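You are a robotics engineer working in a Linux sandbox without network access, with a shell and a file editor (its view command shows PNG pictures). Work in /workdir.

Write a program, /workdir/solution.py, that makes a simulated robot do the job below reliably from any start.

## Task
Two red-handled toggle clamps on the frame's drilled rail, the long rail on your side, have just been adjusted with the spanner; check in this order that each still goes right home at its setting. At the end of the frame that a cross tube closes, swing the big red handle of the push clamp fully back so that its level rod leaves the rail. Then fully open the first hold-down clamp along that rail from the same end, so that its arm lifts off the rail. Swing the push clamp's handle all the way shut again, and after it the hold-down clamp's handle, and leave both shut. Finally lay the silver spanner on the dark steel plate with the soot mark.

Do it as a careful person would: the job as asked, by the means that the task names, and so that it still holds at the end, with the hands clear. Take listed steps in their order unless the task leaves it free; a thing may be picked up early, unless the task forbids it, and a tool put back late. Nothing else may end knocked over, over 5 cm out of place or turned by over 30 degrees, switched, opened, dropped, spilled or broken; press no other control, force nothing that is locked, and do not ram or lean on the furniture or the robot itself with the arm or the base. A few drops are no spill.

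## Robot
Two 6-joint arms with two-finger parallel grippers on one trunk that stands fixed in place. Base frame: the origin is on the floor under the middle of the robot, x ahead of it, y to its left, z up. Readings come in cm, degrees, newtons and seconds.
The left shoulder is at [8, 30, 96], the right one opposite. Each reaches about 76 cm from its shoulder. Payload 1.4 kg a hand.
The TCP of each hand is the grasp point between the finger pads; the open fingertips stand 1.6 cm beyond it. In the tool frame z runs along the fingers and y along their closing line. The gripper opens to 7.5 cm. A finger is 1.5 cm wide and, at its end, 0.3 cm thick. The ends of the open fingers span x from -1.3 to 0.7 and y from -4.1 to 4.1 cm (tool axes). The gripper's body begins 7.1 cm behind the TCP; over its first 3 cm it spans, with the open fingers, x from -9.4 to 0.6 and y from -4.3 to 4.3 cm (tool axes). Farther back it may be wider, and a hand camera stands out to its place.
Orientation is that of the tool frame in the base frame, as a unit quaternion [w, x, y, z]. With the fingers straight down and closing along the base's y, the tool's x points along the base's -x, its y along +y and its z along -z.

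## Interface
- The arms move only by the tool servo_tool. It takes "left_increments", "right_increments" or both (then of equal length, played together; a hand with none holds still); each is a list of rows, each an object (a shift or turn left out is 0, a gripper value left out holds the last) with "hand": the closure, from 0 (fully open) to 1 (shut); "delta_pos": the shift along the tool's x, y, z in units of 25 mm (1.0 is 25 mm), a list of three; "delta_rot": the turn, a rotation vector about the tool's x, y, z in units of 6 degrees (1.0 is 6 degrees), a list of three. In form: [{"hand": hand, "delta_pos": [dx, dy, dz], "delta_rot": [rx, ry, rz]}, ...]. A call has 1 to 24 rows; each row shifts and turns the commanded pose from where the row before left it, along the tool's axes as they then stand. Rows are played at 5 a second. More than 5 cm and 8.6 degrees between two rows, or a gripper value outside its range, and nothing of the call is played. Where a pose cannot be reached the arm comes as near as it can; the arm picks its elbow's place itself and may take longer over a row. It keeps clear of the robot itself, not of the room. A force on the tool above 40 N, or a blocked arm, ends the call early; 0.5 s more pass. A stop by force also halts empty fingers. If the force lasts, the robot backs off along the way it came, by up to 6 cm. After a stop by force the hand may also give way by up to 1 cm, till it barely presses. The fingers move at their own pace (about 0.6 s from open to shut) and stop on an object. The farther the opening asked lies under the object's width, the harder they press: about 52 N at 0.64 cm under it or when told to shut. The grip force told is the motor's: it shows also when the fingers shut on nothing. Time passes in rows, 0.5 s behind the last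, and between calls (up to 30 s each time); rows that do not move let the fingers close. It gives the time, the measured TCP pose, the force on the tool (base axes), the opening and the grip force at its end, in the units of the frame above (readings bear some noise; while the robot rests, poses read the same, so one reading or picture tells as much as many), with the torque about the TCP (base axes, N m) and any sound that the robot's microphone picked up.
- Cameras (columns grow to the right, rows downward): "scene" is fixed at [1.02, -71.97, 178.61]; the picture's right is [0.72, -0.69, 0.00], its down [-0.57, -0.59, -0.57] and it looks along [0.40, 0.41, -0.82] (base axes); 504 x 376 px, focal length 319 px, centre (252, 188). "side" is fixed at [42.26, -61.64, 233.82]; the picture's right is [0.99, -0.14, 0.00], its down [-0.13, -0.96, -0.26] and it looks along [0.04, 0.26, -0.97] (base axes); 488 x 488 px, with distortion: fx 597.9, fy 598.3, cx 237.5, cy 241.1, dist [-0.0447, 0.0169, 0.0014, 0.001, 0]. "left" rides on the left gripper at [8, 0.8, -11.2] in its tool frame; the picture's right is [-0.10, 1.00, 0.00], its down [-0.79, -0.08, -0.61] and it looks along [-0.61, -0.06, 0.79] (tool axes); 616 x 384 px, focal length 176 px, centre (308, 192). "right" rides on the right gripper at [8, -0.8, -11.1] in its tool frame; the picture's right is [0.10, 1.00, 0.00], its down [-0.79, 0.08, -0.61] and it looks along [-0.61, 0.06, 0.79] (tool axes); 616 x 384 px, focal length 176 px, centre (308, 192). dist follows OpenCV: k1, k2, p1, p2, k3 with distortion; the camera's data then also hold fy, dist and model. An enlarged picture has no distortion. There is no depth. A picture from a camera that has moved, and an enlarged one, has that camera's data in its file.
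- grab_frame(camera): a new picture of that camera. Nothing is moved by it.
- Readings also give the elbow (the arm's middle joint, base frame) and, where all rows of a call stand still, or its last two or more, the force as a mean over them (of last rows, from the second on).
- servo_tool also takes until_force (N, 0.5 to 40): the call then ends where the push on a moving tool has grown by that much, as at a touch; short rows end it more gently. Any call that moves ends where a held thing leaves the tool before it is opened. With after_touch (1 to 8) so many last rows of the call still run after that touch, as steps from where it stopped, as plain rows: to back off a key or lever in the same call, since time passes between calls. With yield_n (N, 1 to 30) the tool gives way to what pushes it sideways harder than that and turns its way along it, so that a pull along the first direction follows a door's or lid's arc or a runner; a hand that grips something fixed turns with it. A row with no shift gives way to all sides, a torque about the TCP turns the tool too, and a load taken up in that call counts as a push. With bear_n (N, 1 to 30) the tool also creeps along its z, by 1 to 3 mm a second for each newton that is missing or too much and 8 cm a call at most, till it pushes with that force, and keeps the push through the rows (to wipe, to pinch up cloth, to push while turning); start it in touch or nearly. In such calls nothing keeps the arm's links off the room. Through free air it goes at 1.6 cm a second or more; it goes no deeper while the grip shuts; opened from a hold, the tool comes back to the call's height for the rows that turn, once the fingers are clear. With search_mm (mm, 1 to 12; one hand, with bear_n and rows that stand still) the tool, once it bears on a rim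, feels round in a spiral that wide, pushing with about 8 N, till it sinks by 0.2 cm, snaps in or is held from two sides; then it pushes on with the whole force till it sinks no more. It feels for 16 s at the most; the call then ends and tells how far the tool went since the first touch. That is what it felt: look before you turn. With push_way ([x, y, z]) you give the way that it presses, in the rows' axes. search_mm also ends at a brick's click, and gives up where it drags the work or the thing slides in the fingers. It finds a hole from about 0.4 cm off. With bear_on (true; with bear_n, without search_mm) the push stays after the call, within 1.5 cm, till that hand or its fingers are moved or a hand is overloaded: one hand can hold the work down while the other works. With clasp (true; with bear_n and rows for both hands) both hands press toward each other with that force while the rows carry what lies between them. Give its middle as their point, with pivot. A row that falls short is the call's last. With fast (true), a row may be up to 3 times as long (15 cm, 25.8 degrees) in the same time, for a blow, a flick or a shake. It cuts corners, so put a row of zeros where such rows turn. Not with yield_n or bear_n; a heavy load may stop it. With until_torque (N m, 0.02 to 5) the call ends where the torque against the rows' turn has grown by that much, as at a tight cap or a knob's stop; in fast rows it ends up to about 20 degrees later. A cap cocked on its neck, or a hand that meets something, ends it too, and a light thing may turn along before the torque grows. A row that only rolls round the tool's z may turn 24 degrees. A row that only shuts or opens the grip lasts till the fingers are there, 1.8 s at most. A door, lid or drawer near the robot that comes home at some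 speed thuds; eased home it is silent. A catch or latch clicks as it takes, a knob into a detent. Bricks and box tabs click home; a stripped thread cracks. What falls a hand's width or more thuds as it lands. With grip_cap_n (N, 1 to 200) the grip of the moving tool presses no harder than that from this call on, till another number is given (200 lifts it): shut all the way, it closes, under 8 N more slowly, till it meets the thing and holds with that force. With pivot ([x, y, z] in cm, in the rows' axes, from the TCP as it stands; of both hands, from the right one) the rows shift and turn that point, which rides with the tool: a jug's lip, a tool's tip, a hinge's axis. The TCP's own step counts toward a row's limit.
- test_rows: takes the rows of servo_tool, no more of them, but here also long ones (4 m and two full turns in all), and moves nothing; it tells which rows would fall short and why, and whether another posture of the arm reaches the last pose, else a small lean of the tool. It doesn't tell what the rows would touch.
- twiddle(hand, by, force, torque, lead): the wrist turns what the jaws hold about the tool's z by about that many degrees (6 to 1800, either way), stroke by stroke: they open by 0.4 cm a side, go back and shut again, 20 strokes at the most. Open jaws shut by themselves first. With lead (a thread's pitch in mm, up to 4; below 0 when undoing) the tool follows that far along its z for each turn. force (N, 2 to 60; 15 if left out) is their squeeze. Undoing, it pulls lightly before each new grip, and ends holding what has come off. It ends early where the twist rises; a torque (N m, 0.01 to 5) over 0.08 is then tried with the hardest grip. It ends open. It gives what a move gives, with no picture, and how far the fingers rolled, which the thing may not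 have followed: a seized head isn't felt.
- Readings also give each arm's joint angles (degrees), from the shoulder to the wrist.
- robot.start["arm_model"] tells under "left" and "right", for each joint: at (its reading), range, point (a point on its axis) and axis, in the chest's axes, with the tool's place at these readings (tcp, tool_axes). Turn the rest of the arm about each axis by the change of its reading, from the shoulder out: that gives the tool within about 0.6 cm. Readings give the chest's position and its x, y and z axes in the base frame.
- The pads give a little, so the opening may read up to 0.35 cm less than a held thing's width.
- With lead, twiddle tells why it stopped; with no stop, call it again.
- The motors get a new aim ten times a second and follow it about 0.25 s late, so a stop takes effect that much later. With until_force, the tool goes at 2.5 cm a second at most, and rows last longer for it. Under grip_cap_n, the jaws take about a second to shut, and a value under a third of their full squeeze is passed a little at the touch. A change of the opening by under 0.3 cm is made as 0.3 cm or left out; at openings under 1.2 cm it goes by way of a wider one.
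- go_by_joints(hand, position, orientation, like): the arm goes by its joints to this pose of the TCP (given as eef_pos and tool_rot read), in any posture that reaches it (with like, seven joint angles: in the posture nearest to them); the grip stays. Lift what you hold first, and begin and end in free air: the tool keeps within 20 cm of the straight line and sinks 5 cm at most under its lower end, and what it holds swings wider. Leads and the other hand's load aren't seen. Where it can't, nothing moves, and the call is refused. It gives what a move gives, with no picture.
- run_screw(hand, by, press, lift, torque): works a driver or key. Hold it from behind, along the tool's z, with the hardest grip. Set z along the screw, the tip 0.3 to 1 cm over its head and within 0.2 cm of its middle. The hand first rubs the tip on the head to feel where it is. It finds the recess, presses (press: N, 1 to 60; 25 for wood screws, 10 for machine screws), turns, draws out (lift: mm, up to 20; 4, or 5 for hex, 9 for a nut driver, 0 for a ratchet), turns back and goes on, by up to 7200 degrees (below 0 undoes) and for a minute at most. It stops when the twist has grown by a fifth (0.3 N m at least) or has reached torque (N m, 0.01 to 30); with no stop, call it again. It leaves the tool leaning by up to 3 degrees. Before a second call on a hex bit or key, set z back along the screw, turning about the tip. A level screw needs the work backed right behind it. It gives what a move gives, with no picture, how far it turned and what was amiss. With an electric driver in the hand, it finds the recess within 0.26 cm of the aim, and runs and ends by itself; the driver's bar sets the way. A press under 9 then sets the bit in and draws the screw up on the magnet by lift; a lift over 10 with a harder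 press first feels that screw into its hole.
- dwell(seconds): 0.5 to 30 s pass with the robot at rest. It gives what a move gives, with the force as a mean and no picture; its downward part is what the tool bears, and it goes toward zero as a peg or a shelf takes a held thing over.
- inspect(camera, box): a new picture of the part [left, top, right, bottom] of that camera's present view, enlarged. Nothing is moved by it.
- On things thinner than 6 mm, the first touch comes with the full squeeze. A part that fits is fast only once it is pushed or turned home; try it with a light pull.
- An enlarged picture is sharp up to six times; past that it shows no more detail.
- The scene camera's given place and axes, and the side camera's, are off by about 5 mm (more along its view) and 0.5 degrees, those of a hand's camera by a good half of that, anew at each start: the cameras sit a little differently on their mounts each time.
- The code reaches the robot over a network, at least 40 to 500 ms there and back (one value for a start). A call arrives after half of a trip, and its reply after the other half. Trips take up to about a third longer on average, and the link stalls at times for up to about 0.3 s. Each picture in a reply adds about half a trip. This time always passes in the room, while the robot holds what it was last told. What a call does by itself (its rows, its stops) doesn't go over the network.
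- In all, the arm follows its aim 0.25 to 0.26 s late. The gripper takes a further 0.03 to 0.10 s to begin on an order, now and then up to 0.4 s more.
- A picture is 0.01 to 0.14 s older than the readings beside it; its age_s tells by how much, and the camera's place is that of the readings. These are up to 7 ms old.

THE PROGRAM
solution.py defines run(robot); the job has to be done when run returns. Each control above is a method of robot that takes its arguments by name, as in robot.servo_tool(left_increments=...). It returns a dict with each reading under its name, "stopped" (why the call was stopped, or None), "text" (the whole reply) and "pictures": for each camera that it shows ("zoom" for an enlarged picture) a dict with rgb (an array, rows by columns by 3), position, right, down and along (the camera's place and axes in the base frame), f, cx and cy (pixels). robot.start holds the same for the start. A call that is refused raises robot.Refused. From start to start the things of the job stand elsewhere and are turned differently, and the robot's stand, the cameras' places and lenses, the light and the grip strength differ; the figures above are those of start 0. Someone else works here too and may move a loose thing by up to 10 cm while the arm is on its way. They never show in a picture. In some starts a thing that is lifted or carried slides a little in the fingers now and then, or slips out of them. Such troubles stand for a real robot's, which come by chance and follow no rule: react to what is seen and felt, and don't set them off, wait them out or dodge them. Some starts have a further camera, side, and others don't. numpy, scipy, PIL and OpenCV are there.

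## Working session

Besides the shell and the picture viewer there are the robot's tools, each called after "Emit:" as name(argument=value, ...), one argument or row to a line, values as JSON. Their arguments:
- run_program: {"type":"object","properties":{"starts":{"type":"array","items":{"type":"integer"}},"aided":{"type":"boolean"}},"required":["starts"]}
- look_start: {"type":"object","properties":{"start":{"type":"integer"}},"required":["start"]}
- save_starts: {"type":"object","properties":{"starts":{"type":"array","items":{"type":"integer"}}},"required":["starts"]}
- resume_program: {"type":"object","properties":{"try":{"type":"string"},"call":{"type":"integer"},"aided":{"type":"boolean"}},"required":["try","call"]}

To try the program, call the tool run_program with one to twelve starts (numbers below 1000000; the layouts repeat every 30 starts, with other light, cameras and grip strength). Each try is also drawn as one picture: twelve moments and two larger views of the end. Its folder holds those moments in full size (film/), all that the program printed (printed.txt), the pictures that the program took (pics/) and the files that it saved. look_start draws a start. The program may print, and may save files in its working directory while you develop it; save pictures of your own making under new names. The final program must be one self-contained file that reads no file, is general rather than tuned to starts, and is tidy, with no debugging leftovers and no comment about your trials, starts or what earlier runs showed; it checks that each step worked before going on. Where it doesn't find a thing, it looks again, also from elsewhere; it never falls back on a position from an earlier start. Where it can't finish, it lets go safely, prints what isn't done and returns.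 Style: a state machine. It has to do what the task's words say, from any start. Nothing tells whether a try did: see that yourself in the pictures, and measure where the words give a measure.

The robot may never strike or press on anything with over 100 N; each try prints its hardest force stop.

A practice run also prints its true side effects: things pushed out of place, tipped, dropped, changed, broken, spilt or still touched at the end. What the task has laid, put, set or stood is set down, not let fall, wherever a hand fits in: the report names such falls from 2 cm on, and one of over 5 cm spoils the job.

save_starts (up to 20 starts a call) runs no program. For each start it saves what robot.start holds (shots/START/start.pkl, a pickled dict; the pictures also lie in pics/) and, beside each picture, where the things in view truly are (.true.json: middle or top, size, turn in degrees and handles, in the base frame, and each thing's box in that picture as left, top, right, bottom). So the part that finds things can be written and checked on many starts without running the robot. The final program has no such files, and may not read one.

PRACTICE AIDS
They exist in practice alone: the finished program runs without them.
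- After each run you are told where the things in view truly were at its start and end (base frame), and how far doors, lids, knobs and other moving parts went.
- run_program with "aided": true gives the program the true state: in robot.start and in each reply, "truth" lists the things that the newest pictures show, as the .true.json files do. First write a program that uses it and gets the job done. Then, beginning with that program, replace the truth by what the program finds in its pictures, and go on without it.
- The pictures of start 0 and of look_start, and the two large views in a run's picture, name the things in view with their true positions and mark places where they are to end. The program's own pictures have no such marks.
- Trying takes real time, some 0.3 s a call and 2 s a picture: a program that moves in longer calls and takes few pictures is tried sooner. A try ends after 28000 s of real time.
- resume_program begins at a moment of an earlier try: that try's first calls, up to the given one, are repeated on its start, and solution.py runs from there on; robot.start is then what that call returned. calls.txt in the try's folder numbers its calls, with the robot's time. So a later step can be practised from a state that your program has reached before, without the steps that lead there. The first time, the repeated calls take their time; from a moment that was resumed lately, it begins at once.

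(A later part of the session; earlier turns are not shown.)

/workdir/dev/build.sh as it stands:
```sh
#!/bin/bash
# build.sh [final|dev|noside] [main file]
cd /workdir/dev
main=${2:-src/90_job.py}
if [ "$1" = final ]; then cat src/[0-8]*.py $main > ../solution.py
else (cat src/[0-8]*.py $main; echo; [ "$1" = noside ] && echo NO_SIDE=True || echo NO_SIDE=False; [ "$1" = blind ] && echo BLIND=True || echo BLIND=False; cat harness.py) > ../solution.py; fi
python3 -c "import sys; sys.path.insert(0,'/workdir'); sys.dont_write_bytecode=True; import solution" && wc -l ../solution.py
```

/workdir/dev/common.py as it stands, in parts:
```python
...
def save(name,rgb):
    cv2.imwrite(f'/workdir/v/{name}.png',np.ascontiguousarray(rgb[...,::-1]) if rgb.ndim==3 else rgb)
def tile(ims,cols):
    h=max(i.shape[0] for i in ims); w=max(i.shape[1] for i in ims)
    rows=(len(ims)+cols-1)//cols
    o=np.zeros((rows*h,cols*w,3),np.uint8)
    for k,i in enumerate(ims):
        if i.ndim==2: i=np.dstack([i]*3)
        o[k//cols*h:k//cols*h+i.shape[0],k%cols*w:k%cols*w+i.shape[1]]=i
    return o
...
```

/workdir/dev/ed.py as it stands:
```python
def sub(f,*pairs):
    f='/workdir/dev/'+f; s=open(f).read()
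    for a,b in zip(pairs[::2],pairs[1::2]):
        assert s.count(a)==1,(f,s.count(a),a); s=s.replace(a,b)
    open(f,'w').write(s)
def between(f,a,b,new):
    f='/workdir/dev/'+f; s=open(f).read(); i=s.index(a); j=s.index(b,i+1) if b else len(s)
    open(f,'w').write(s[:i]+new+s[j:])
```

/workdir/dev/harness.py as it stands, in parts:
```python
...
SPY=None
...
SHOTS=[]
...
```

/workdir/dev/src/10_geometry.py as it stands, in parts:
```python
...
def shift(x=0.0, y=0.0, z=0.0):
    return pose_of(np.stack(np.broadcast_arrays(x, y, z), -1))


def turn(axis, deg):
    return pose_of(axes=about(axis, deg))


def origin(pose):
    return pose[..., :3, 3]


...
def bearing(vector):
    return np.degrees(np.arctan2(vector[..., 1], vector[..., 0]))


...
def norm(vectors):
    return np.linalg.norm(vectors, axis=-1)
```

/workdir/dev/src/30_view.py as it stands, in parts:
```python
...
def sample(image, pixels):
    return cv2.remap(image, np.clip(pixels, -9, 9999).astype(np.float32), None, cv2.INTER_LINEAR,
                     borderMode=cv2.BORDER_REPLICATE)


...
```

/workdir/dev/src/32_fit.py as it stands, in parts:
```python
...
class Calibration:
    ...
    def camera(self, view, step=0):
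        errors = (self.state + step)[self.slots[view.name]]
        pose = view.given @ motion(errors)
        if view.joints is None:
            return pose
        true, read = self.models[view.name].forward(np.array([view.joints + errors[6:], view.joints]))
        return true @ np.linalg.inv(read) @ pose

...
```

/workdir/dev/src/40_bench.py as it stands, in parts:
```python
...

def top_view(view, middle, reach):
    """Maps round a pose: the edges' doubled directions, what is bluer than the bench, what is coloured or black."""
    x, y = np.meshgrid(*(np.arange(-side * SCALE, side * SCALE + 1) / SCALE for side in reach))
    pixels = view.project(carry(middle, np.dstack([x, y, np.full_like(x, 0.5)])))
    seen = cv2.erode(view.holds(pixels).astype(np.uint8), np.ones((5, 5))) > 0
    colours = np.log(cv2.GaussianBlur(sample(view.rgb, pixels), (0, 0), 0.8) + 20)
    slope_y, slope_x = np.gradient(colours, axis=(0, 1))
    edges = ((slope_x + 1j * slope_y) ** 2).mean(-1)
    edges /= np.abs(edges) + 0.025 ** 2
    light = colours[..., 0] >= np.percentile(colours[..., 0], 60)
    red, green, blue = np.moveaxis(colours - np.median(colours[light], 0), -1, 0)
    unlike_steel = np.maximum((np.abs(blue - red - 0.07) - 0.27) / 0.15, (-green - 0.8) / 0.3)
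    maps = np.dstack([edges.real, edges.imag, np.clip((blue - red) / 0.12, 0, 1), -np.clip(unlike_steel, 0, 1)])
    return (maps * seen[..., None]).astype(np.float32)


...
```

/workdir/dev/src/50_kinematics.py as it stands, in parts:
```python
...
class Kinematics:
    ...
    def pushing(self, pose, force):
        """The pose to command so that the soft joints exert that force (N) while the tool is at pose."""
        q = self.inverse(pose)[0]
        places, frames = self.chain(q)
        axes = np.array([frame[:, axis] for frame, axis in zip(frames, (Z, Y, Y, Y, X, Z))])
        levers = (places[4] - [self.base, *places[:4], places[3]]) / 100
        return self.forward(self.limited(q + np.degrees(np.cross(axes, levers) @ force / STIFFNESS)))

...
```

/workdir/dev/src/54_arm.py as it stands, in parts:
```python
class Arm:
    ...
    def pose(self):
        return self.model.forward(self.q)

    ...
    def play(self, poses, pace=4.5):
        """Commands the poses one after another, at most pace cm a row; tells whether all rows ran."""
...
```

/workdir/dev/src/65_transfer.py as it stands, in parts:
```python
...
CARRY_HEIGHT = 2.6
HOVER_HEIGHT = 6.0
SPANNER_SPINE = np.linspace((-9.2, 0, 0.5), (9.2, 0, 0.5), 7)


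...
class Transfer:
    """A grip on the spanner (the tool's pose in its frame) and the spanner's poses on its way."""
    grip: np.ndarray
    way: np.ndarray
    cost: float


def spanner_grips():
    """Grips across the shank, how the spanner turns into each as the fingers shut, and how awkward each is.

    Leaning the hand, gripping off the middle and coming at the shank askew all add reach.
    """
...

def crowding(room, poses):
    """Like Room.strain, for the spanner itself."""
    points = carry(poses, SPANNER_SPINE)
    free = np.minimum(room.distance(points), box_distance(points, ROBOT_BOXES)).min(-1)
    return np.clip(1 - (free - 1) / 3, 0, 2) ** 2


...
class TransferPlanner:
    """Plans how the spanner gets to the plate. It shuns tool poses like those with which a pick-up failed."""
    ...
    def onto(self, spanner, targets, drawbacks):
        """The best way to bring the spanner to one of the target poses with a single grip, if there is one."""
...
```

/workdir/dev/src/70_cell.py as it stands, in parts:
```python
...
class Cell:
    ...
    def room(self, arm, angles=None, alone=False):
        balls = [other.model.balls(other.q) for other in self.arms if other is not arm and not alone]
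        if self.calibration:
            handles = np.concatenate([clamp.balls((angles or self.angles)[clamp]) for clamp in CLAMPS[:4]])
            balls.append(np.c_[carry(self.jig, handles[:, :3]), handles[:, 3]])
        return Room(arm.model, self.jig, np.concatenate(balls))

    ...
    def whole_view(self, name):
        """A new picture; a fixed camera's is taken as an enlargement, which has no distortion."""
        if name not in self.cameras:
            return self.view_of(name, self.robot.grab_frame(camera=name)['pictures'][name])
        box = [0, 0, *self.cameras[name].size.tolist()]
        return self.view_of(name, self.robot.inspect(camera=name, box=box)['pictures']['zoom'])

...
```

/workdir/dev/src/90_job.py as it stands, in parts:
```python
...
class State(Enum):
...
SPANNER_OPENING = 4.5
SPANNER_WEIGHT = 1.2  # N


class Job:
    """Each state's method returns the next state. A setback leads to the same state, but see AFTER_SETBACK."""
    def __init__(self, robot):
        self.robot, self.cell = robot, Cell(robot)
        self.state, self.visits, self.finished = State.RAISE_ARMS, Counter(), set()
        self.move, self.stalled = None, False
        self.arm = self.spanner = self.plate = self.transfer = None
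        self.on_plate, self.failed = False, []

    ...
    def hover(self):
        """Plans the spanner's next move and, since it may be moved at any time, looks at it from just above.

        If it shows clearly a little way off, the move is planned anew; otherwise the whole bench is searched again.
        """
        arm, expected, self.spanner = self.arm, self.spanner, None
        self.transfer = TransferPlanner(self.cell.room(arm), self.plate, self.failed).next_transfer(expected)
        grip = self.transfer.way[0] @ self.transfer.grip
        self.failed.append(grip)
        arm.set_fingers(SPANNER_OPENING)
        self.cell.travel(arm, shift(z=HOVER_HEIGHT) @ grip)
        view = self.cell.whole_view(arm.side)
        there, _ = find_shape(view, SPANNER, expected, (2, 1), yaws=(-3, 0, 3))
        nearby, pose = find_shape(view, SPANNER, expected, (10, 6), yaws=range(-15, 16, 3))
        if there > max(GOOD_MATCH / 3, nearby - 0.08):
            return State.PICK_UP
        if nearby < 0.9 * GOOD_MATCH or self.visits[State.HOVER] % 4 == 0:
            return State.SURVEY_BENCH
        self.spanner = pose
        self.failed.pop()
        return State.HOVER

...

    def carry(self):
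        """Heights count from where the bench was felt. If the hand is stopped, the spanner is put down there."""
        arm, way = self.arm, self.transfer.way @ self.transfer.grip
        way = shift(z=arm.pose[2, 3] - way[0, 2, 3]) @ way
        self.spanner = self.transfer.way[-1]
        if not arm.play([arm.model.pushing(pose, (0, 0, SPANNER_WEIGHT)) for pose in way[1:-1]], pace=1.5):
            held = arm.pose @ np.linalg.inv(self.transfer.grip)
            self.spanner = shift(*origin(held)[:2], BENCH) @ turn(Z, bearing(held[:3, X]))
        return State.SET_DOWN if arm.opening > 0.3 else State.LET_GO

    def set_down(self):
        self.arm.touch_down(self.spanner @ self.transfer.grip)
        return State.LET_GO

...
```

```bash
cd /workdir/dev; python3 - <<'E'
import glob,re,collections
R=collections.defaultdict(list)
for f in sorted(glob.glob('/workdir/runs/0[123]*/printed.txt')):
    k=None
    for l in open(f):
        if m:=re.search(r'transfer \S+ lean (\S+) off (\S+)',l): k=abs(float(m[2])),float(m[1])
        elif (m:=re.search(r'carry>SET_DOWN.*, (\d+)\)',l)) and k: R[k].append(int(m[1]))
for k in sorted(R): print(k,R[k],end='; ')
E
cat > ../solution.py <<'E'
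import numpy as np
from scipy.spatial.transform import Rotation
def run(robot):
    R=Rotation.from_quat(np.roll(robot.start['right_tool_rot'],-1)).as_matrix()
    for dz in (1,1,0,0):
        s=robot.servo_tool(right_increments=[{'delta_pos':(R.T@[0,0,dz/2.5]).tolist()},{},{},{}])
        for t in robot.grab_frame(camera='scene')['truth']:
            if t['name']=='spanner': print(s['right_eef_pos'],s['right_grip_width'],t['tilt'],t['foot_top_z'])
E
```

```text
(0.0, 0.0) [2, 1, 3, 2, 1, 3, 1, 1]; (0.0, 12.0) [2, 2, 1, 1, 2, 2]; (0.0, 22.0) [2, 2, 3, 2, 0, 1, 1, 0, 2]; (0.0, 30.0) [1, 0, 1, 1, 5, 1, 2, 1, 3]; (0.0, 42.0) [3, 1]; (2.0, 12.0) [2]; (2.0, 22.0) [0, 1, 1]; (2.0, 30.0) [1, 0, 2]; (2.0, 36.0) [1, 5, 1, 0, 2, 1]; (2.0, 42.0) [2, 3, 3, 2, 2, 2, 1]; (3.0, 0.0) [2, 2]; (3.0, 12.0) [1, 2, 2, 2, 2]; (3.0, 30.0) [1]; (3.0, 42.0) [4]; (4.0, 30.0) [1, 4]; (4.0, 42.0) [3, 1, 2, 0, 1, 1]; (5.5, 36.0) [2]; (5.5, 42.0) [2, 3, 5, 2, 1]; 
```

Emit:
resume_program(
  try="038_start216021",
  call=261,
  aided=true,
)

```text
start 216021: the program ran to its end; ended at 421 s after 8 calls; force stops 0; side effects: spanner is still touched; picture: runs/040_start216021/film.png
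truly, at the start (base frame, cm): near push clamp middle [69.5, 9.3, 95.4], turned to -0.0 degrees (shut 0.0, open 115.0); drilled rail near clamp middle [50.1, 29.5, 96.2], turned to -0.0 degrees (shut 0.0, open 62.0); spanner middle [53.9, -34.8, 76.3], turned -14.0 degrees; wide test plate middle [73.3, -19.9, 76.2], turned 127.0 degrees; tape measure middle [46.7, -42.4, 79.3], turned 75.0 degrees; far push clamp middle [32.4, 46.3, 95.4], turned to -0.0 degrees (shut 0.0, open 115.0); anti-spatter spray trigger middle [40.9, -48.1, 94.0], turned to -0.0 degrees (shut 0.0, open 20.0); far push clamp plunger middle [34.4, 48.2, 91.2], slid to 0.04 (shut 0.0, open 3.0); anti-spatter spray middle [39.6, -50.9, 87.2], turned -115.0 degrees; degreaser spray trigger middle [54.1, -49.8, 94.0], turned to -0.0 degrees (shut 0.0, open 20.0); degreaser spray middle [52.0, -52.0, 87.2], turned -135.0 degrees; drilled rail near clamp bar middle [56.4, 35.7, 96.2], turned to 0.0 degrees (shut 0.0, open 90.0); plain cross tube middle [48.6, 62.5, 91.0], turned 45.0 degrees; drilled steel rail middle [25.5, 68.7, 91.0], turned 45.0 degrees; drilled rail far clamp middle [14.6, 65.0, 96.2], turned to -0.0 degrees (shut 0.0, open 62.0); rubber mallet middle [72.8, -41.7, 78.9], turned 45.0 degrees
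truly, at the end (base frame, cm): near push clamp middle [69.5, 9.3, 95.4], turned to -0.0 degrees (shut 0.0, open 115.0); drilled rail near clamp middle [50.1, 29.5, 96.2], turned to -0.0 degrees (shut 0.0, open 62.0); spanner middle [68.1, -23.8, 78.7], turned -17.0 degrees; wide test plate middle [75.0, -17.4, 76.2], turned 145.0 degrees; far push clamp middle [32.4, 46.3, 95.4], turned to -0.0 degrees (shut 0.0, open 115.0); rubber mallet middle [72.8, -41.7, 78.9], turned 45.0 degrees; far push clamp plunger middle [34.4, 48.2, 91.2], slid to 0.04 (shut 0.0, open 3.0); tape measure middle [46.7, -42.4, 79.3], turned 75.0 degrees; long flat bar middle [91.9, -22.6, 76.3], turned 42.0 degrees; paint marker middle [80.6, -48.1, 76.9], turned 55.0 degrees; square tube stub middle [90.9, -39.2, 80.0], turned 57.0 degrees; drilled rail far clamp middle [14.6, 65.0, 96.2], turned to -0.0 degrees (shut 0.0, open 62.0); cross tube clamp bar middle [47.2, 64.2, 96.2], turned to 0.0 degrees (shut 0.0, open 90.0); degreaser spray trigger middle [54.1, -49.8, 94.0], turned to -0.0 degrees (shut 0.0, open 20.0); drilled rail near clamp bar middle [56.4, 35.7, 96.2], turned to 0.0 degrees (shut 0.0, open 90.0); degreaser spray middle [52.0, -52.0, 87.2], turned -135.0 degrees
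truly, parts that move: near push clamp turns from 0 (shut) to 115 (open) degrees: -0 at the start, -0 to -0 on the way, -0 at the end; drilled rail near clamp turns from 0 (shut) to 62 (open) degrees: -0 at the start, -0 to -0 on the way, -0 at the end; far push clamp turns from 0 (shut) to 115 (open) degrees: -0 at the start, -0 to -0 on the way, -0 at the end; anti-spatter spray trigger turns from 0 (shut) to 20 (open) degrees: -0 at the start, -0 to -0 on the way, -0 at the end; far push clamp plunger slides from 0 (shut) to 30 (open) mm: 0.4 at the start, 0.4 to 0.4 on the way, 0.4 at the end; degreaser spray trigger turns from 0 (shut) to 20 (open) degrees: -0 at the start, -0 to -0 on the way, -0 at the end; drilled rail near clamp bar turns from 0 (shut) to 90 (open) degrees: 0 at the start, 0 to 0 on the way, 0 at the end; drilled rail far clamp turns from 0 (shut) to 62 (open) degrees: -0 at the start, -0 to -0 on the way, -0 at the end
[65.2, -22.42, 81.61] 1.6 15 [75.7, 81.5]
[65.04, -22.39, 81.81] 1.6 16 [75.7, 81.7]
[65.04, -22.38, 81.82] 1.6 16 [75.6, 81.8]
[65.04, -22.38, 81.84] 1.6 16 [75.6, 81.8]
```

```bash
cd /workdir/dev; cp final_037.py ../solution.py; python3 - <<'E'
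from common import *
d='/workdir/runs/038_start216021'; C=[l.split() for l in open(d+'/calls.txt') if l.split()[-1] in('grab_frame','inspect')]
fs=sorted([f for f in glob.glob(d+'/pics/*.png') if '/000_' not in f],key=lambda f:int(f.split('/')[-1].split('_')[0]))
f=[f for c,f in zip(C,fs) if c[0]=='260'][0]
save('p',tile([cv2.imread(g)[:260,150:470,::-1] for g in (f,'/workdir/runs/039_start216021/pics/302_right.png')],2))
E
```

```text
(no output)
```

View /workdir/v/p.png

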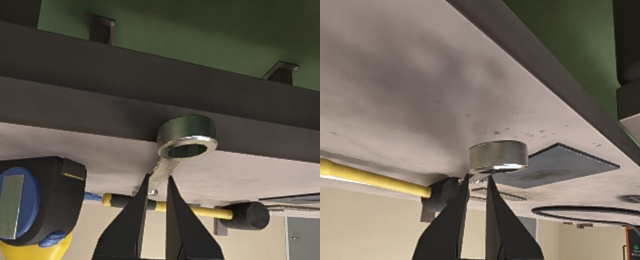

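```bash
cd /workdir/dev; cat > ../solution.py <<'E'
import numpy as np
from scipy.spatial.transform import Rotation
def run(robot):
    R=Rotation.from_quat(np.roll(robot.start['right_tool_rot'],-1)).as_matrix()
    print(robot.start['right_eef_pos'],robot.start['right_tool_rot'],robot.start['right_grip_width'])
    for d in [(0,0,0),(0,0,1.5),(0,0,1),(0,0,1),(0,0,.5),(0,0,0),(2,2,0),(2,2,0),(2,2,0),(0,0,0)]:
        s=robot.servo_tool(right_increments=[{'delta_pos':(R.T@d/2.5).tolist()},{}])
        robot.grab_frame(camera='right')
        for t in robot.grab_frame(camera='scene')['truth']:
            if t['name']=='spanner': print(s['right_eef_pos'],s['right_grip_width'],t['centre'],t['yaw'],t['tilt'],t['foot_top_z'])
E
```

```text
(no output)
```

Emit:
resume_program(
  try="038_start216021",
  call=260,
  aided=true,
)

```text
start 216021: the program ran to its end; ended at 424 s after 30 calls; force stops 0; side effects: spanner is still touched; picture: runs/041_start216021/film.png
truly, at the start (base frame, cm): near push clamp middle [69.5, 9.3, 95.4], turned to -0.0 degrees (shut 0.0, open 115.0); drilled rail near clamp middle [50.1, 29.5, 96.2], turned to -0.0 degrees (shut 0.0, open 62.0); spanner middle [53.9, -34.8, 76.3], turned -14.0 degrees; wide test plate middle [73.3, -19.9, 76.2], turned 127.0 degrees; tape measure middle [46.7, -42.4, 79.3], turned 75.0 degrees; far push clamp middle [32.4, 46.3, 95.4], turned to -0.0 degrees (shut 0.0, open 115.0); anti-spatter spray trigger middle [40.9, -48.1, 94.0], turned to -0.0 degrees (shut 0.0, open 20.0); far push clamp plunger middle [34.4, 48.2, 91.2], slid to 0.04 (shut 0.0, open 3.0); anti-spatter spray middle [39.6, -50.9, 87.2], turned -115.0 degrees; degreaser spray trigger middle [54.1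, -49.8, 94.0], turned to -0.0 degrees (shut 0.0, open 20.0); degreaser spray middle [52.0, -52.0, 87.2], turned -135.0 degrees; drilled rail near clamp bar middle [56.4, 35.7, 96.2], turned to 0.0 degrees (shut 0.0, open 90.0); plain cross tube middle [48.6, 62.5, 91.0], turned 45.0 degrees; drilled steel rail middle [25.5, 68.7, 91.0], turned 45.0 degrees; drilled rail far clamp middle [14.6, 65.0, 96.2], turned to -0.0 degrees (shut 0.0, open 62.0); rubber mallet middle [72.8, -41.7, 78.9], turned 45.0 degrees
truly, at the end (base frame, cm): near push clamp middle [69.5, 9.3, 95.4], turned to -0.0 degrees (shut 0.0, open 115.0); drilled rail near clamp middle [50.1, 29.5, 96.2], turned to -0.0 degrees (shut 0.0, open 62.0); spanner middle [59.1, -30.2, 78.1], turned -41.0 degrees; wide test plate middle [73.3, -19.9, 76.2], turned 127.0 degrees; tape measure middle [46.7, -42.4, 79.3], turned 75.0 degrees; far push clamp middle [32.4, 46.3, 95.4], turned to -0.0 degrees (shut 0.0, open 115.0); far push clamp plunger middle [34.4, 48.2, 91.2], slid to 0.04 (shut 0.0, open 3.0); rubber mallet middle [72.8, -41.7, 78.9], turned 45.0 degrees; degreaser spray middle [52.0, -52.0, 87.2], turned -135.0 degrees; degreaser spray trigger middle [54.1, -49.8, 94.0], turned to -0.0 degrees (shut 0.0, open 20.0); anti-spatter spray trigger middle [40.9, -48.1, 94.0], turned to -0.0 degrees (shut 0.0, open 20.0); anti-spatter spray middle [39.6, -50.9, 87.2], turned -115.0 degrees; drilled rail far clamp middle [14.6, 65.0, 96.2], turned to -0.0 degrees (shut 0.0, open 62.0); paint marker middle [80.6, -48.1, 76.9], turned 55.0 degrees; drilled rail near clamp bar middle [56.4, 35.7, 96.2], turned to 0.0 degrees (shut 0.0, open 90.0); drilled rail far clamp bar middle [21.0, 71.4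, 96.7], turned to 0.0 degrees (shut 0.0, open 90.0)
truly, parts that move: near push clamp turns from 0 (shut) to 115 (open) degrees: -0 at the start, -0 to 115 on the way, -0 at the end; drilled rail near clamp turns from 0 (shut) to 62 (open) degrees: -0 at the start, -0 to 62 on the way, -0 at the end; far push clamp turns from 0 (shut) to 115 (open) degrees: -0 at the start, -0 to -0 on the way, -0 at the end; anti-spatter spray trigger turns from 0 (shut) to 20 (open) degrees: -0 at the start, -0 to -0 on the way, -0 at the end; far push clamp plunger slides from 0 (shut) to 30 (open) mm: 0.4 at the start, 0.4 to 0.4 on the way, 0.4 at the end; degreaser spray trigger turns from 0 (shut) to 20 (open) degrees: -0 at the start, -0 to -0 on the way, -0 at the end; drilled rail near clamp bar turns from 0 (shut) to 90 (open) degrees: 0 at the start, -0.1 to 90 on the way, 0 at the end; drilled rail far clamp turns from 0 (shut) to 62 (open) degrees: -0 at the start, -0 to -0 on the way, -0 at the end
[51.86, -33.73, 78.49] [0.379, 0.325, 0.859, -0.112] 1.63
[51.86, -33.73, 78.49] 1.63 [54.4, -36.0, 76.5] -44.0 8 [75.5, 77.4]
[51.74, -33.78, 78.64] 1.63 [54.2, -36.0, 76.5] -44.0 7 [75.5, 77.4]
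[50.95, -33.73, 78.79] 1.63 [53.4, -35.9, 76.5] -43.0 8 [75.6, 77.5]
[50.48, -33.69, 79.37] 1.6 [52.9, -35.8, 77.0] -42.0 9 [75.7, 78.3]
[50.28, -33.65, 79.72] 1.6 [52.7, -35.7, 77.3] -42.0 10 [75.7, 78.8]
[50.29, -33.65, 79.73] 1.6 [52.7, -35.7, 77.3] -42.0 10 [75.7, 78.8]
[52.69, -31.55, 80.85] 1.6 [55.2, -33.8, 78.2] -40.0 12 [75.6, 80.7]
[54.64, -29.71, 80.83] 1.6 [57.1, -32.1, 78.1] -41.0 12 [75.6, 80.6]
[56.59, -27.79, 80.83] 1.6 [59.1, -30.2, 78.1] -41.0 12 [75.6, 80.6]
[56.6, -27.79, 80.83] 1.6 [59.1, -30.2, 78.1] -41.0 12 [75.6, 80.6]
```

```bash
cd /workdir/dev; cp final_037.py ../solution.py
```

```text
(no output)
```

```bash
cd /workdir/dev; cat > e10.py <<'E'
from ed import *
f='src/40_bench.py'
sub(f,'''def top_view(view, middle, reach):''','''def log_colours(rgb):
    return np.log(cv2.GaussianBlur(rgb, (0, 0), 0.8) + 20)


def edge_maps(colours):
    """Two maps, the cosine and sine of the edges' doubled directions; they fade where there is no edge."""
    slope_y, slope_x = np.gradient(colours, axis=(0, 1))
    edges = ((slope_x + 1j * slope_y) ** 2).mean(-1)
    edges /= np.abs(edges) + 0.025 ** 2
    return np.dstack([edges.real, edges.imag])


def top_view(view, middle, reach):''',
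'''    colours = np.log(cv2.GaussianBlur(sample(view.rgb, pixels), (0, 0), 0.8) + 20)
    slope_y, slope_x = np.gradient(colours, axis=(0, 1))
    edges = ((slope_x + 1j * slope_y) ** 2).mean(-1)
    edges /= np.abs(edges) + 0.025 ** 2
''','''    colours = log_colours(sample(view.rgb, pixels))
''',"np.dstack([edges.real, edges.imag, np.clip(","np.dstack([edge_maps(colours), np.clip(")
f='src/65_transfer.py'
sub(f,'''def crowding(room, poses):''','''def swivel(before, after, camera, grip):
    """How far the held spanner has swung about the fingertips between two views of the hand's camera."""
    return 0


def crowding(room, poses):''',
'''    cost: float
''','''    cost: float

    def legs(self):
        """The indices of the poses in the air, in runs along which the spanner's ends go about LEG_LENGTH."""
        run = np.cumsum(norm(np.diff(carry(self.way[:-1], SPANNER_SPINE)[..., :2], axis=0)).max(1))
        return np.split(np.arange(len(run)) + 1, np.flatnonzero(np.diff(run // LEG_LENGTH)) + 1)
''',"HOVER_HEIGHT = 6.0\n","HOVER_HEIGHT = 6.0\nLEG_LENGTH = 4.0\n")
f='src/90_job.py'
sub(f,"self.plate = self.transfer = None","self.plate = self.transfer = self.grip_view = None",
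'''        view = self.cell.whole_view(arm.side)
        there, along =''','''        view = self.grip_view = self.cell.whole_view(arm.side)
        there, along =''')
between(f,"    def carry(self):","    def set_down(self):",'''    def hangs_level(self):
        view = self.cell.whole_view(self.arm.side)
        level = abs(swivel(self.grip_view, view, self.arm.camera, self.transfer.grip)) < MOST_SWIVEL
        self.droops += not level
        return level

    def carry(self):
        """Heights count from where the bench was felt.

        If the hand is stopped, or the spanner droops so that its end might shove the plate, it is put down there.
        """
        arm, way = self.arm, self.transfer.way @ self.transfer.grip
        way = shift(z=arm.pose[2, 3] - way[0, 2, 3]) @ way
        aims = np.array([arm.model.pushing(pose, (0, 0, SPANNER_WEIGHT)) for pose in way])
        self.spanner = self.transfer.way[-1]
        if not all(arm.play(aims[leg], pace=1.5) and self.hangs_level() for leg in self.transfer.legs()):
            held = arm.pose @ np.linalg.inv(self.transfer.grip)
            self.spanner = shift(*origin(held)[:2], BENCH) @ turn(Z, bearing(held[:3, X]))
        return State.SET_DOWN if arm.opening > 0.3 else State.LET_GO

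''')
sub(f,"self.on_plate, self.failed = False, []","self.on_plate, self.failed, self.droops = False, [], 0","SPANNER_WEIGHT = 1.2  # N\n","SPANNER_WEIGHT = 1.2  # N\nMOST_SWIVEL = 5\n")
E
python3 e10.py && cat > collect.py <<'E'

# ---- data collection: random transfers, no clamps ----
RNG=None; DATA=[]; FORCE=[200]
_c=Job.calibrate
def _cal2(job):
    global RNG
    _c(job); RNG=np.random.default_rng(int(abs(job.cell.jig[0,3])*1e4)); return State.SURVEY_BENCH
Job.calibrate=_cal2
_g=spanner_grips
def spanner_grips():
    g,t,c=_g(); return g,t,RNG.uniform(0,1.5,len(c))
def _next(pl,sp):
    al,inw,yaw=np.array(list(product(range(-32,-8,3),(9,12),range(0,360,20)))).T
    T=pl.room.jig@shift(al,BENCH_EDGE-inw,BENCH)@turn(Z,yaw); d=np.abs(norm(origin(T-sp))-9)/5+3*(norm(origin(T-pl.plate))<19); b=np.argsort(d)[:120]
    FORCE[0]=RNG.choice([200,200,6]); return pl.onto(sp,T[b],d[b])
TransferPlanner.next_transfer=_next
_sf=Arm.set_fingers
Arm.set_fingers=lambda a,o,force=200:_sf(a,o,float(FORCE[0]) if o==0 else force)
_pu=Job.pick_up
def _pick(job):
    r=_pu(job); SPY.grab_frame(camera='scene'); DATA.append(dict(grip=job.transfer.grip,camera=job.arm.camera,f=job.grip_view.f,centre=job.grip_view.centre,force=FORCE[0],w=job.arm.opening,shots=[(job.grip_view.rgb.astype(np.uint8),SPY.T['spanner'],job.arm.pose)])); return r
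Job.pick_up=_pick
def _hl(job):
    v=job.cell.whole_view(job.arm.side); DATA[-1]['shots'].append((v.rgb.astype(np.uint8),SPY.T['spanner'],job.arm.pose)); return True
Job.hangs_level=_hl
_lg=Job.let_go
def _let(job):
    r=_lg(job); pickle.dump(DATA,open('carry.pkl','wb')); SHOTS.clear(); return State.DONE if len(DATA)>=12 else r
Job.let_go=_let
E
./build.sh dev; cat collect.py >> ../solution.py
```

```text
1602 ../solution.py
```

Emit:
run_program(
  starts=[216021,150000,180015,207028,225007],
  aided=true,
)

```text
start 216021: the program ran to its end; ended at 839 s after 571 calls; force stops 0; side effects: none; picture: runs/042_start216021/film.png
truly, at the start (base frame, cm): near push clamp middle [69.5, 9.3, 95.4], turned to -0.0 degrees (shut 0.0, open 115.0); drilled rail near clamp middle [50.1, 29.5, 96.2], turned to -0.0 degrees (shut 0.0, open 62.0); spanner middle [53.9, -34.8, 76.3], turned -14.0 degrees; wide test plate middle [73.3, -19.9, 76.2], turned 127.0 degrees; tape measure middle [46.7, -42.4, 79.3], turned 75.0 degrees; far push clamp middle [32.4, 46.3, 95.4], turned to -0.0 degrees (shut 0.0, open 115.0); anti-spatter spray trigger middle [40.9, -48.1, 94.0], turned to -0.0 degrees (shut 0.0, open 20.0); far push clamp plunger middle [34.4, 48.2, 91.2], slid to 0.04 (shut 0.0, open 3.0); anti-spatter spray middle [39.6, -50.9, 87.2], turned -115.0 degrees; degreaser spray trigger middle [54.1, -49.8, 94.0], turned to -0.0 degrees (shut 0.0, open 20.0); degreaser spray middle [52.0, -52.0, 87.2], turned -135.0 degrees; drilled rail near clamp bar middle [56.4, 35.7, 96.2], turned to 0.0 degrees (shut 0.0, open 90.0); plain cross tube middle [48.6, 62.5, 91.0], turned 45.0 degrees; drilled steel rail middle [25.5, 68.7, 91.0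], turned 45.0 degrees; drilled rail far clamp middle [14.6, 65.0, 96.2], turned to -0.0 degrees (shut 0.0, open 62.0); rubber mallet middle [72.8, -41.7, 78.9], turned 45.0 degrees
truly, at the end (base frame, cm): near push clamp middle [69.5, 9.3, 95.4], turned to -0.0 degrees (shut 0.0, open 115.0); drilled rail near clamp middle [50.1, 29.5, 96.2], turned to -0.0 degrees (shut 0.0, open 62.0); spanner middle [60.4, -35.2, 76.5], turned -73.0 degrees; wide test plate middle [73.3, -19.9, 76.2], turned 127.0 degrees; far push clamp middle [32.4, 46.3, 95.4], turned to -0.0 degrees (shut 0.0, open 115.0); tape measure middle [46.7, -42.4, 79.3], turned 75.0 degrees; rubber mallet middle [72.8, -41.7, 78.9], turned 45.0 degrees; far push clamp plunger middle [34.4, 48.2, 91.2], slid to 0.04 (shut 0.0, open 3.0); degreaser spray trigger middle [54.1, -49.8, 94.0], turned to -0.0 degrees (shut 0.0, open 20.0); degreaser spray middle [52.0, -52.0, 87.2], turned -135.0 degrees; anti-spatter spray trigger middle [40.9, -48.1, 94.0], turned to -0.0 degrees (shut 0.0, open 20.0); paint marker middle [80.6, -48.1, 76.9], turned 55.0 degrees; anti-spatter spray middle [39.6, -50.9, 87.2], turned -115.0 degrees; drilled rail far clamp middle [14.6, 65.0, 96.2], turned to -0.0 degrees (shut 0.0, open 62.0); drilled rail near clamp bar middle [56.4, 35.7, 96.2], turned to 0.0 degrees (shut 0.0, open 90.0); drilled rail far clamp bar middle [21.0, 71.4, 96.7], turned to 0.0 degrees (shut 0.0, open 90.0)
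truly, parts that move: near push clamp turns from 0 (shut) to 115 (open) degrees: -0 at the start, -0 to -0 on the way, -0 at the end; drilled rail near clamp turns from 0 (shut) to 62 (open) degrees: -0 at the start, -0 to -0 on the way, -0 at the end; far push clamp turns from 0 (shut) to 115 (open) degrees: -0 at the start, -0 to -0 on the way, -0 at the end; anti-spatter spray trigger turns from 0 (shut) to 20 (open) degrees: -0 at the start, -0 to -0 on the way, -0 at the end; far push clamp plunger slides from 0 (shut) to 30 (open) mm: 0.4 at the start, 0.4 to 0.4 on the way, 0.4 at the end; degreaser spray trigger turns from 0 (shut) to 20 (open) degrees: -0 at the start, -0 to -0 on the way, -0 at the end; drilled rail near clamp bar turns from 0 (shut) to 90 (open) degrees: 0 at the start, 0 to 0 on the way, 0 at the end; drilled rail far clamp turns from 0 (shut) to 62 (open) degrees: -0 at the start, -0 to -0 on the way, -0 at the end

start 150000: the program ran to its end; ended at 918 s after 548 calls; force stops 1, the hardest at 54 N; side effects: none; picture: runs/042_start150000/film.png
truly, at the start (base frame, cm): near push clamp middle [65.7, -32.6, 95.4], turned to -0.0 degrees (shut 0.0, open 115.0); drilled rail near clamp middle [66.3, -4.6, 96.2], turned to -0.0 degrees (shut 0.0, open 62.0); spanner middle [22.7, -53.3, 76.4], turned 79.0 degrees; wide test plate middle [67.5, -46.3, 76.2], turned -32.0 degrees; far push clamp middle [65.7, 19.8, 95.4], turned to -0.0 degrees (shut 0.0, open 115.0); near push clamp plunger middle [68.4, -32.6, 91.2], slid to 0.04 (shut 0.0, open 3.0); far push clamp plunger middle [68.4, 19.8, 91.2], slid to 0.04 (shut 0.0, open 3.0); drilled rail far clamp middle [66.3, 45.6, 96.2], turned to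 -0.0 degrees (shut 0.0, open 62.0); tape measure middle [13.0, -53.0, 79.3], turned 30.0 degrees; drilled steel rail middle [76.6, 40.5, 91.0], turned 0.0 degrees; drilled rail far clamp bar middle [75.4, 45.6, 96.7], turned to 0.0 degrees (shut 0.0, open 90.0); anti-spatter spray trigger middle [4.9, -53.0, 94.0], turned to -0.0 degrees (shut 0.0, open 20.0); rubber mallet middle [32.0, -71.0, 78.9], turned 0.0 degrees; degreaser spray trigger middle [13.1, -63.5, 94.0], turned to -0.0 degrees (shut 0.0, open 20.0); drilled rail near clamp bar middle [75.1, -4.6, 96.2], turned to 0.0 degrees (shut 0.0, open 90.0)
truly, at the end (base frame, cm): near push clamp middle [65.7, -32.6, 95.4], turned to -0.0 degrees (shut 0.0, open 115.0); drilled rail near clamp middle [66.3, -4.6, 96.2], turned to -0.0 degrees (shut 0.0, open 62.0); spanner middle [44.2, -57.0, 76.5], turned 180.0 degrees; wide test plate middle [67.5, -46.3, 76.2], turned -32.0 degrees; rubber mallet middle [32.0, -71.0, 78.9], turned 0.0 degrees; tape measure middle [13.0, -53.0, 79.3], turned 30.0 degrees; long flat bar middle [59.0, -71.0, 76.3], turned -3.0 degrees; paint marker middle [33.0, -81.0, 76.9], turned 10.0 degrees; square tube stub middle [46.5, -82.0, 80.0], turned 12.0 degrees; degreaser spray trigger middle [13.1, -63.5, 94.0], turned to -0.0 degrees (shut 0.0, open 20.0); degreaser spray middle [10.0, -63.5, 87.2], turned -180.0 degrees; short flat bar middle [60.0, -82.0, 76.3], turned 9.0 degrees; anti-spatter spray trigger middle [4.9, -53.0, 94.0], turned to -0.0 degrees (shut 0.0, open 20.0); anti-spatter spray middle [2.0, -54.0, 87.2], turned -160.0 degrees; shop rag middle [7.2, -77.7, 76.3], its own corners [[0.0, -85.7, 76.3], [14.8, -84.8, 76.3], [14.2, -70.1, 76.6], [-0.5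, -70.9, 76.3]], 100% lying open; near push clamp plunger middle [68.4, -32.6, 91.2], slid to 0.04 (shut 0.0, open 3.0)
truly, parts that move: near push clamp turns from 0 (shut) to 115 (open) degrees: -0 at the start, -0 to -0 on the way, -0 at the end; drilled rail near clamp turns from 0 (shut) to 62 (open) degrees: -0 at the start, -0 to -0 on the way, -0 at the end; far push clamp turns from 0 (shut) to 115 (open) degrees: -0 at the start, -0 to -0 on the way, -0 at the end; near push clamp plunger slides from 0 (shut) to 30 (open) mm: 0.4 at the start, 0.4 to 0.4 on the way, 0.4 at the end; far push clamp plunger slides from 0 (shut) to 30 (open) mm: 0.4 at the start, 0.4 to 0.4 on the way, 0.4 at the end; drilled rail far clamp turns from 0 (shut) to 62 (open) degrees: -0 at the start, -0 to -0 on the way, -0 at the end; drilled rail far clamp bar turns from 0 (shut) to 90 (open) degrees: 0 at the start, 0 to 0 on the way, 0 at the end; anti-spatter spray trigger turns from 0 (shut) to 20 (open) degrees: -0 at the start, -0 to -0 on the way, -0 at the end

start 180015: the program ran to its end; ended at 786 s after 544 calls; force stops 0; side effects: none; picture: runs/042_start180015/film.png
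truly, at the start (base frame, cm): near push clamp middle [60.7, -27.6, 95.4], turned to -0.0 degrees (shut 0.0, open 115.0); drilled rail near clamp middle [61.3, 0.4, 96.2], turned to -0.0 degrees (shut 0.0, open 62.0); spanner middle [26.8, -45.3, 76.5], turned -151.0 degrees; wide test plate middle [62.5, -54.9, 76.2], turned -159.0 degrees; far push clamp middle [60.7, 24.8, 95.4], turned to -0.0 degrees (shut 0.0, open 115.0); near push clamp plunger middle [63.4, -27.6, 91.2], slid to 0.04 (shut 0.0, open 3.0); far push clamp plunger middle [63.4, 24.8, 91.2], slid to 0.04 (shut 0.0, open 3.0); drilled rail far clamp middle [61.3, 50.6, 96.2], turned to -0.0 degrees (shut 0.0, open 62.0); drilled steel rail middle [71.6, 45.5, 91.0], turned 0.0 degrees; rubber mallet middle [27.0, -66.0, 78.9], turned 0.0 degrees; tape measure middle [8.0, -48.0, 79.3], turned 30.0 degrees; drilled rail far clamp bar middle [70.4, 50.6, 96.7], turned to 0.0 degrees (shut 0.0, open 90.0); long flat bar middle [54.0, -66.0, 76.3], turned -3.0 degrees; degreaser spray trigger middle [8.1, -58.5, 94.0], turned to -0.0 degrees (shut 0.0, open 20.0); drilled rail near clamp bar middle [70.1, 0.4, 96.2], turned to 0.0 degrees (shut 0.0, open 90.0); anti-spatter spray trigger middle [-0.1, -48.0, 94.0], turned to -0.0 degrees (shut 0.0, open 20.0)
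truly, at the end (base frame, cm): near push clamp middle [60.7, -27.6, 95.4], turned to -0.0 degrees (shut 0.0, open 115.0); drilled rail near clamp middle [61.3, 0.4, 96.2], turned to -0.0 degrees (shut 0.0, open 62.0); spanner middle [31.0, -52.3, 76.5], turned -159.0 degrees; wide test plate middle [62.5, -54.9, 76.2], turned -159.0 degrees; rubber mallet middle [27.0, -66.0, 78.9], turned 0.0 degrees; tape measure middle [8.0, -48.0, 79.3], turned 30.0 degrees; degreaser spray trigger middle [8.1, -58.5, 94.0], turned to -0.0 degrees (shut 0.0, open 20.0); paint marker middle [28.0, -76.0, 76.9], turned 10.0 degrees; degreaser spray middle [5.0, -58.5, 87.2], turned -180.0 degrees; square tube stub middle [41.5, -77.0, 80.0], turned 12.0 degrees; anti-spatter spray trigger middle [-0.1, -48.0, 94.0], turned to -0.0 degrees (shut 0.0, open 20.0); long flat bar middle [54.0, -66.0, 76.3], turned -3.0 degrees; anti-spatter spray middle [-3.0, -49.0, 87.2], turned -160.0 degrees; shop rag middle [2.2, -72.7, 76.3], its own corners [[-5.0, -80.7, 76.3], [9.8, -79.8, 76.3], [9.2, -65.1, 76.6], [-5.5, -65.9, 76.3]], 100% lying open; short flat bar middle [55.0, -77.0, 76.3], turned 9.0 degrees; drilled rail far clamp middle [61.3, 50.6, 96.2], turned to -0.0 degrees (shut 0.0, open 62.0)
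truly, parts that move: near push clamp turns from 0 (shut) to 115 (open) degrees: -0 at the start, -0 to -0 on the way, -0 at the end; drilled rail near clamp turns from 0 (shut) to 62 (open) degrees: -0 at the start, -0 to -0 on the way, -0 at the end; far push clamp turns from 0 (shut) to 115 (open) degrees: -0 at the start, -0 to -0 on the way, -0 at the end; near push clamp plunger slides from 0 (shut) to 30 (open) mm: 0.4 at the start, 0.4 to 0.4 on the way, 0.4 at the end; far push clamp plunger slides from 0 (shut) to 30 (open) mm: 0.4 at the start, 0.4 to 0.4 on the way, 0.4 at the end; drilled rail far clamp turns from 0 (shut) to 62 (open) degrees: -0 at the start, -0 to -0 on the way, -0 at the end; drilled rail far clamp bar turns from 0 (shut) to 90 (open) degrees: 0 at the start, 0 to 0 on the way, 0 at the end; degreaser spray trigger turns from 0 (shut) to 20 (open) degrees: -0 at the start, -0 to -0 on the way, -0 at the end

start 207028: the program ran to its end; ended at 808 s after 561 calls; force stops 0; side effects: none; picture: runs/042_start207028/film.png
truly, at the start (base frame, cm): near push clamp middle [65.7, -27.6, 95.4], turned to -0.0 degrees (shut 0.0, open 115.0); drilled rail near clamp middle [66.3, 0.4, 96.2], turned to -0.0 degrees (shut 0.0, open 62.0); spanner middle [37.6, -52.6, 76.5], turned -159.0 degrees; wide test plate middle [67.4, -51.4, 76.2], turned 15.0 degrees; far push clamp middle [65.7, 24.8, 95.4], turned to -0.0 degrees (shut 0.0, open 115.0); near push clamp plunger middle [68.4, -27.6, 91.2], slid to 0.04 (shut 0.0, open 3.0); far push clamp plunger middle [68.4, 24.8, 91.2], slid to 0.04 (shut 0.0, open 3.0); tape measure middle [13.0, -48.0, 79.3], turned 30.0 degrees; drilled rail far clamp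 middle [66.3, 50.6, 96.2], turned to -0.0 degrees (shut 0.0, open 62.0); rubber mallet middle [32.0, -66.0, 78.9], turned 0.0 degrees; degreaser spray trigger middle [13.1, -58.5, 94.0], turned to -0.0 degrees (shut 0.0, open 20.0); anti-spatter spray trigger middle [4.9, -48.0, 94.0], turned to -0.0 degrees (shut 0.0, open 20.0); drilled steel rail middle [76.6, 45.5, 91.0], turned 0.0 degrees; degreaser spray middle [10.0, -58.5, 87.2], turned -180.0 degrees; drilled rail far clamp bar middle [75.4, 50.6, 96.7], turned to 0.0 degrees (shut 0.0, open 90.0); long flat bar middle [59.0, -66.0, 76.3], turned -3.0 degrees
truly, at the end (base frame, cm): near push clamp middle [65.7, -27.6, 95.4], turned to -0.0 degrees (shut 0.0, open 115.0); drilled rail near clamp middle [66.3, 0.4, 96.2], turned to -0.0 degrees (shut 0.0, open 62.0); spanner middle [41.2, -52.6, 76.5], turned -159.0 degrees; wide test plate middle [67.4, -51.4, 76.2], turned 15.0 degrees; rubber mallet middle [32.0, -66.0, 78.9], turned 0.0 degrees; paint marker middle [33.0, -76.0, 76.9], turned 10.0 degrees; square tube stub middle [46.5, -77.0, 80.0], turned 12.0 degrees; tape measure middle [13.0, -48.0, 79.3], turned 30.0 degrees; long flat bar middle [59.0, -66.0, 76.3], turned -3.0 degrees; degreaser spray middle [10.0, -58.5, 87.2], turned -180.0 degrees; short flat bar middle [60.0, -77.0, 76.3], turned 9.0 degrees; anti-spatter spray trigger middle [4.9, -48.0, 94.0], turned to -0.0 degrees (shut 0.0, open 20.0); shop rag middle [7.2, -72.7, 76.3], its own corners [[0.0, -80.7, 76.3], [14.8, -79.8, 76.3], [14.2, -65.1, 76.6], [-0.5, -65.9, 76.3]], 100% lying open; anti-spatter spray middle [2.0, -49.0, 87.2], turned -160.0 degrees; drilled rail far clamp middle [66.3, 50.6, 96.2], turned to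 -0.0 degrees (shut 0.0, open 62.0); near push clamp plunger middle [68.4, -27.6, 91.2], slid to 0.04 (shut 0.0, open 3.0)
truly, parts that move: near push clamp turns from 0 (shut) to 115 (open) degrees: -0 at the start, -0 to -0 on the way, -0 at the end; drilled rail near clamp turns from 0 (shut) to 62 (open) degrees: -0 at the start, -0 to -0 on the way, -0 at the end; far push clamp turns from 0 (shut) to 115 (open) degrees: -0 at the start, -0 to -0 on the way, -0 at the end; near push clamp plunger slides from 0 (shut) to 30 (open) mm: 0.4 at the start, 0.4 to 0.4 on the way, 0.4 at the end; far push clamp plunger slides from 0 (shut) to 30 (open) mm: 0.4 at the start, 0.4 to 0.4 on the way, 0.4 at the end; drilled rail far clamp turns from 0 (shut) to 62 (open) degrees: -0 at the start, -0 to -0 on the way, -0 at the end; degreaser spray trigger turns from 0 (shut) to 20 (open) degrees: -0 at the start, -0 to -0 on the way, -0 at the end; anti-spatter spray trigger turns from 0 (shut) to 20 (open) degrees: -0 at the start, -0 to -0 on the way, -0 at the end

start 225007: the program ran to its end; ended at 798 s after 542 calls; force stops 0; side effects: none; picture: runs/042_start225007/film.png
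truly, at the start (base frame, cm): near push clamp middle [55.7, -27.6, 95.4], turned to -0.0 degrees (shut 0.0, open 115.0); drilled rail near clamp middle [56.3, 0.4, 96.2], turned to -0.0 degrees (shut 0.0, open 62.0); spanner middle [31.6, -47.7, 76.3], turned -110.0 degrees; wide test plate middle [59.3, -44.3, 76.2], turned 97.0 degrees; far push clamp middle [55.7, 24.8, 95.4], turned to -0.0 degrees (shut 0.0, open 115.0); near push clamp plunger middle [58.4, -27.6, 91.2], slid to 0.04 (shut 0.0, open 3.0); far push clamp plunger middle [58.4, 24.8, 91.2], slid to 0.04 (shut 0.0, open 3.0); drilled rail far clamp middle [56.3, 50.6, 96.2], turned to -0.0 degrees (shut 0.0, open 62.0); drilled steel rail middle [66.6, 45.5, 91.0], turned 0.0 degrees; drilled rail far clamp bar middle [65.4, 50.6, 96.7], turned to 0.0 degrees (shut 0.0, open 90.0); rubber mallet middle [22.0, -66.0, 78.9], turned 0.0 degrees; long flat bar middle [49.0, -66.0, 76.3], turned -3.0 degrees; plain cross tube middle [78.6, 24.8, 91.0], turned 0.0 degrees; end tube clamp bar middle [78.0, -25.0, 96.2], turned to 0.0 degrees (shut 0.0, open 90.0); drilled rail near clamp bar middle [65.1, 0.4, 96.2], turned to 0.0 degrees (shut 0.0, open 90.0); end tube clamp middle [78.0, -16.2, 96.2], turned to -0.0 degrees (shut 0.0, open 62.0)
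truly, at the end (base frame, cm): near push clamp middle [55.7, -27.6, 95.4], turned to -0.0 degrees (shut 0.0, open 115.0); drilled rail near clamp middle [56.3, 0.4, 96.2], turned to -0.0 degrees (shut 0.0, open 62.0); spanner middle [34.8, -49.1, 76.5], turned -119.0 degrees; wide test plate middle [59.3, -44.3, 76.2], turned 97.0 degrees; rubber mallet middle [22.0, -66.0, 78.9], turned 0.0 degrees; long flat bar middle [49.0, -66.0, 76.3], turned -3.0 degrees; near push clamp plunger middle [58.4, -27.6, 91.2], slid to 0.04 (shut 0.0, open 3.0); drilled rail far clamp middle [56.3, 50.6, 96.2], turned to -0.0 degrees (shut 0.0, open 62.0); square tube stub middle [36.5, -77.0, 80.0], turned 12.0 degrees; tape measure middle [3.0, -48.0, 79.3], turned 30.0 degrees; paint marker middle [23.0, -76.0, 76.9], turned 10.0 degrees; short flat bar middle [50.0, -77.0, 76.3], turned 9.0 degrees; far push clamp middle [55.7, 24.8, 95.4], turned to -0.0 degrees (shut 0.0, open 115.0); degreaser spray trigger middle [3.1, -58.5, 94.0], turned to -0.0 degrees (shut 0.0, open 20.0); drilled rail far clamp bar middle [65.4, 50.6, 96.7], turned to 0.0 degrees (shut 0.0, open 90.0); degreaser spray middle [0.0, -58.5, 87.2], turned -180.0 degrees
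truly, parts that move: near push clamp turns from 0 (shut) to 115 (open) degrees: -0 at the start, -0 to -0 on the way, -0 at the end; drilled rail near clamp turns from 0 (shut) to 62 (open) degrees: -0 at the start, -0 to -0 on the way, -0 at the end; far push clamp turns from 0 (shut) to 115 (open) degrees: -0 at the start, -0 to -0 on the way, -0 at the end; near push clamp plunger slides from 0 (shut) to 30 (open) mm: 0.4 at the start, 0.4 to 0.4 on the way, 0.4 at the end; far push clamp plunger slides from 0 (shut) to 30 (open) mm: 0.4 at the start, 0.4 to 0.4 on the way, 0.4 at the end; drilled rail far clamp turns from 0 (shut) to 62 (open) degrees: -0 at the start, -0 to -0 on the way, -0 at the end; drilled rail far clamp bar turns from 0 (shut) to 90 (open) degrees: 0 at the start, 0 to 0 on the way, 0 at the end; end tube clamp bar turns from 0 (shut) to 90 (open) degrees: 0 at the start, 0 to 0 on the way, 0 at the end
```

```bash
cd /workdir/dev; cp final_037.py ../solution.py; ls -la ../runs/042*/carry.pkl; grep -h -E "^END|Error" ../runs/042*/printed.txt
```

```text
-rw-r--r-- 1 agent agent 34795756 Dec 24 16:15 ../runs/042_start150000/carry.pkl
-rw-r--r-- 1 agent agent 34085712 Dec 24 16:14 ../runs/042_start180015/carry.pkl
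-rw-r--r-- 1 agent agent 34795755 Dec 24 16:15 ../runs/042_start207028/carry.pkl
-rw-r--r-- 1 agent agent 21304919 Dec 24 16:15 ../runs/042_start216021/carry.pkl
-rw-r--r-- 1 agent agent 30535491 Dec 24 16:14 ../runs/042_start225007/carry.pkl
END calls 548 time 917.6 cpu 81
END calls 544 time 785.8 cpu 92
END calls 561 time 808.0 cpu 104
END calls 571 time 839.0 cpu 94
END calls 542 time 797.8 cpu 104
```

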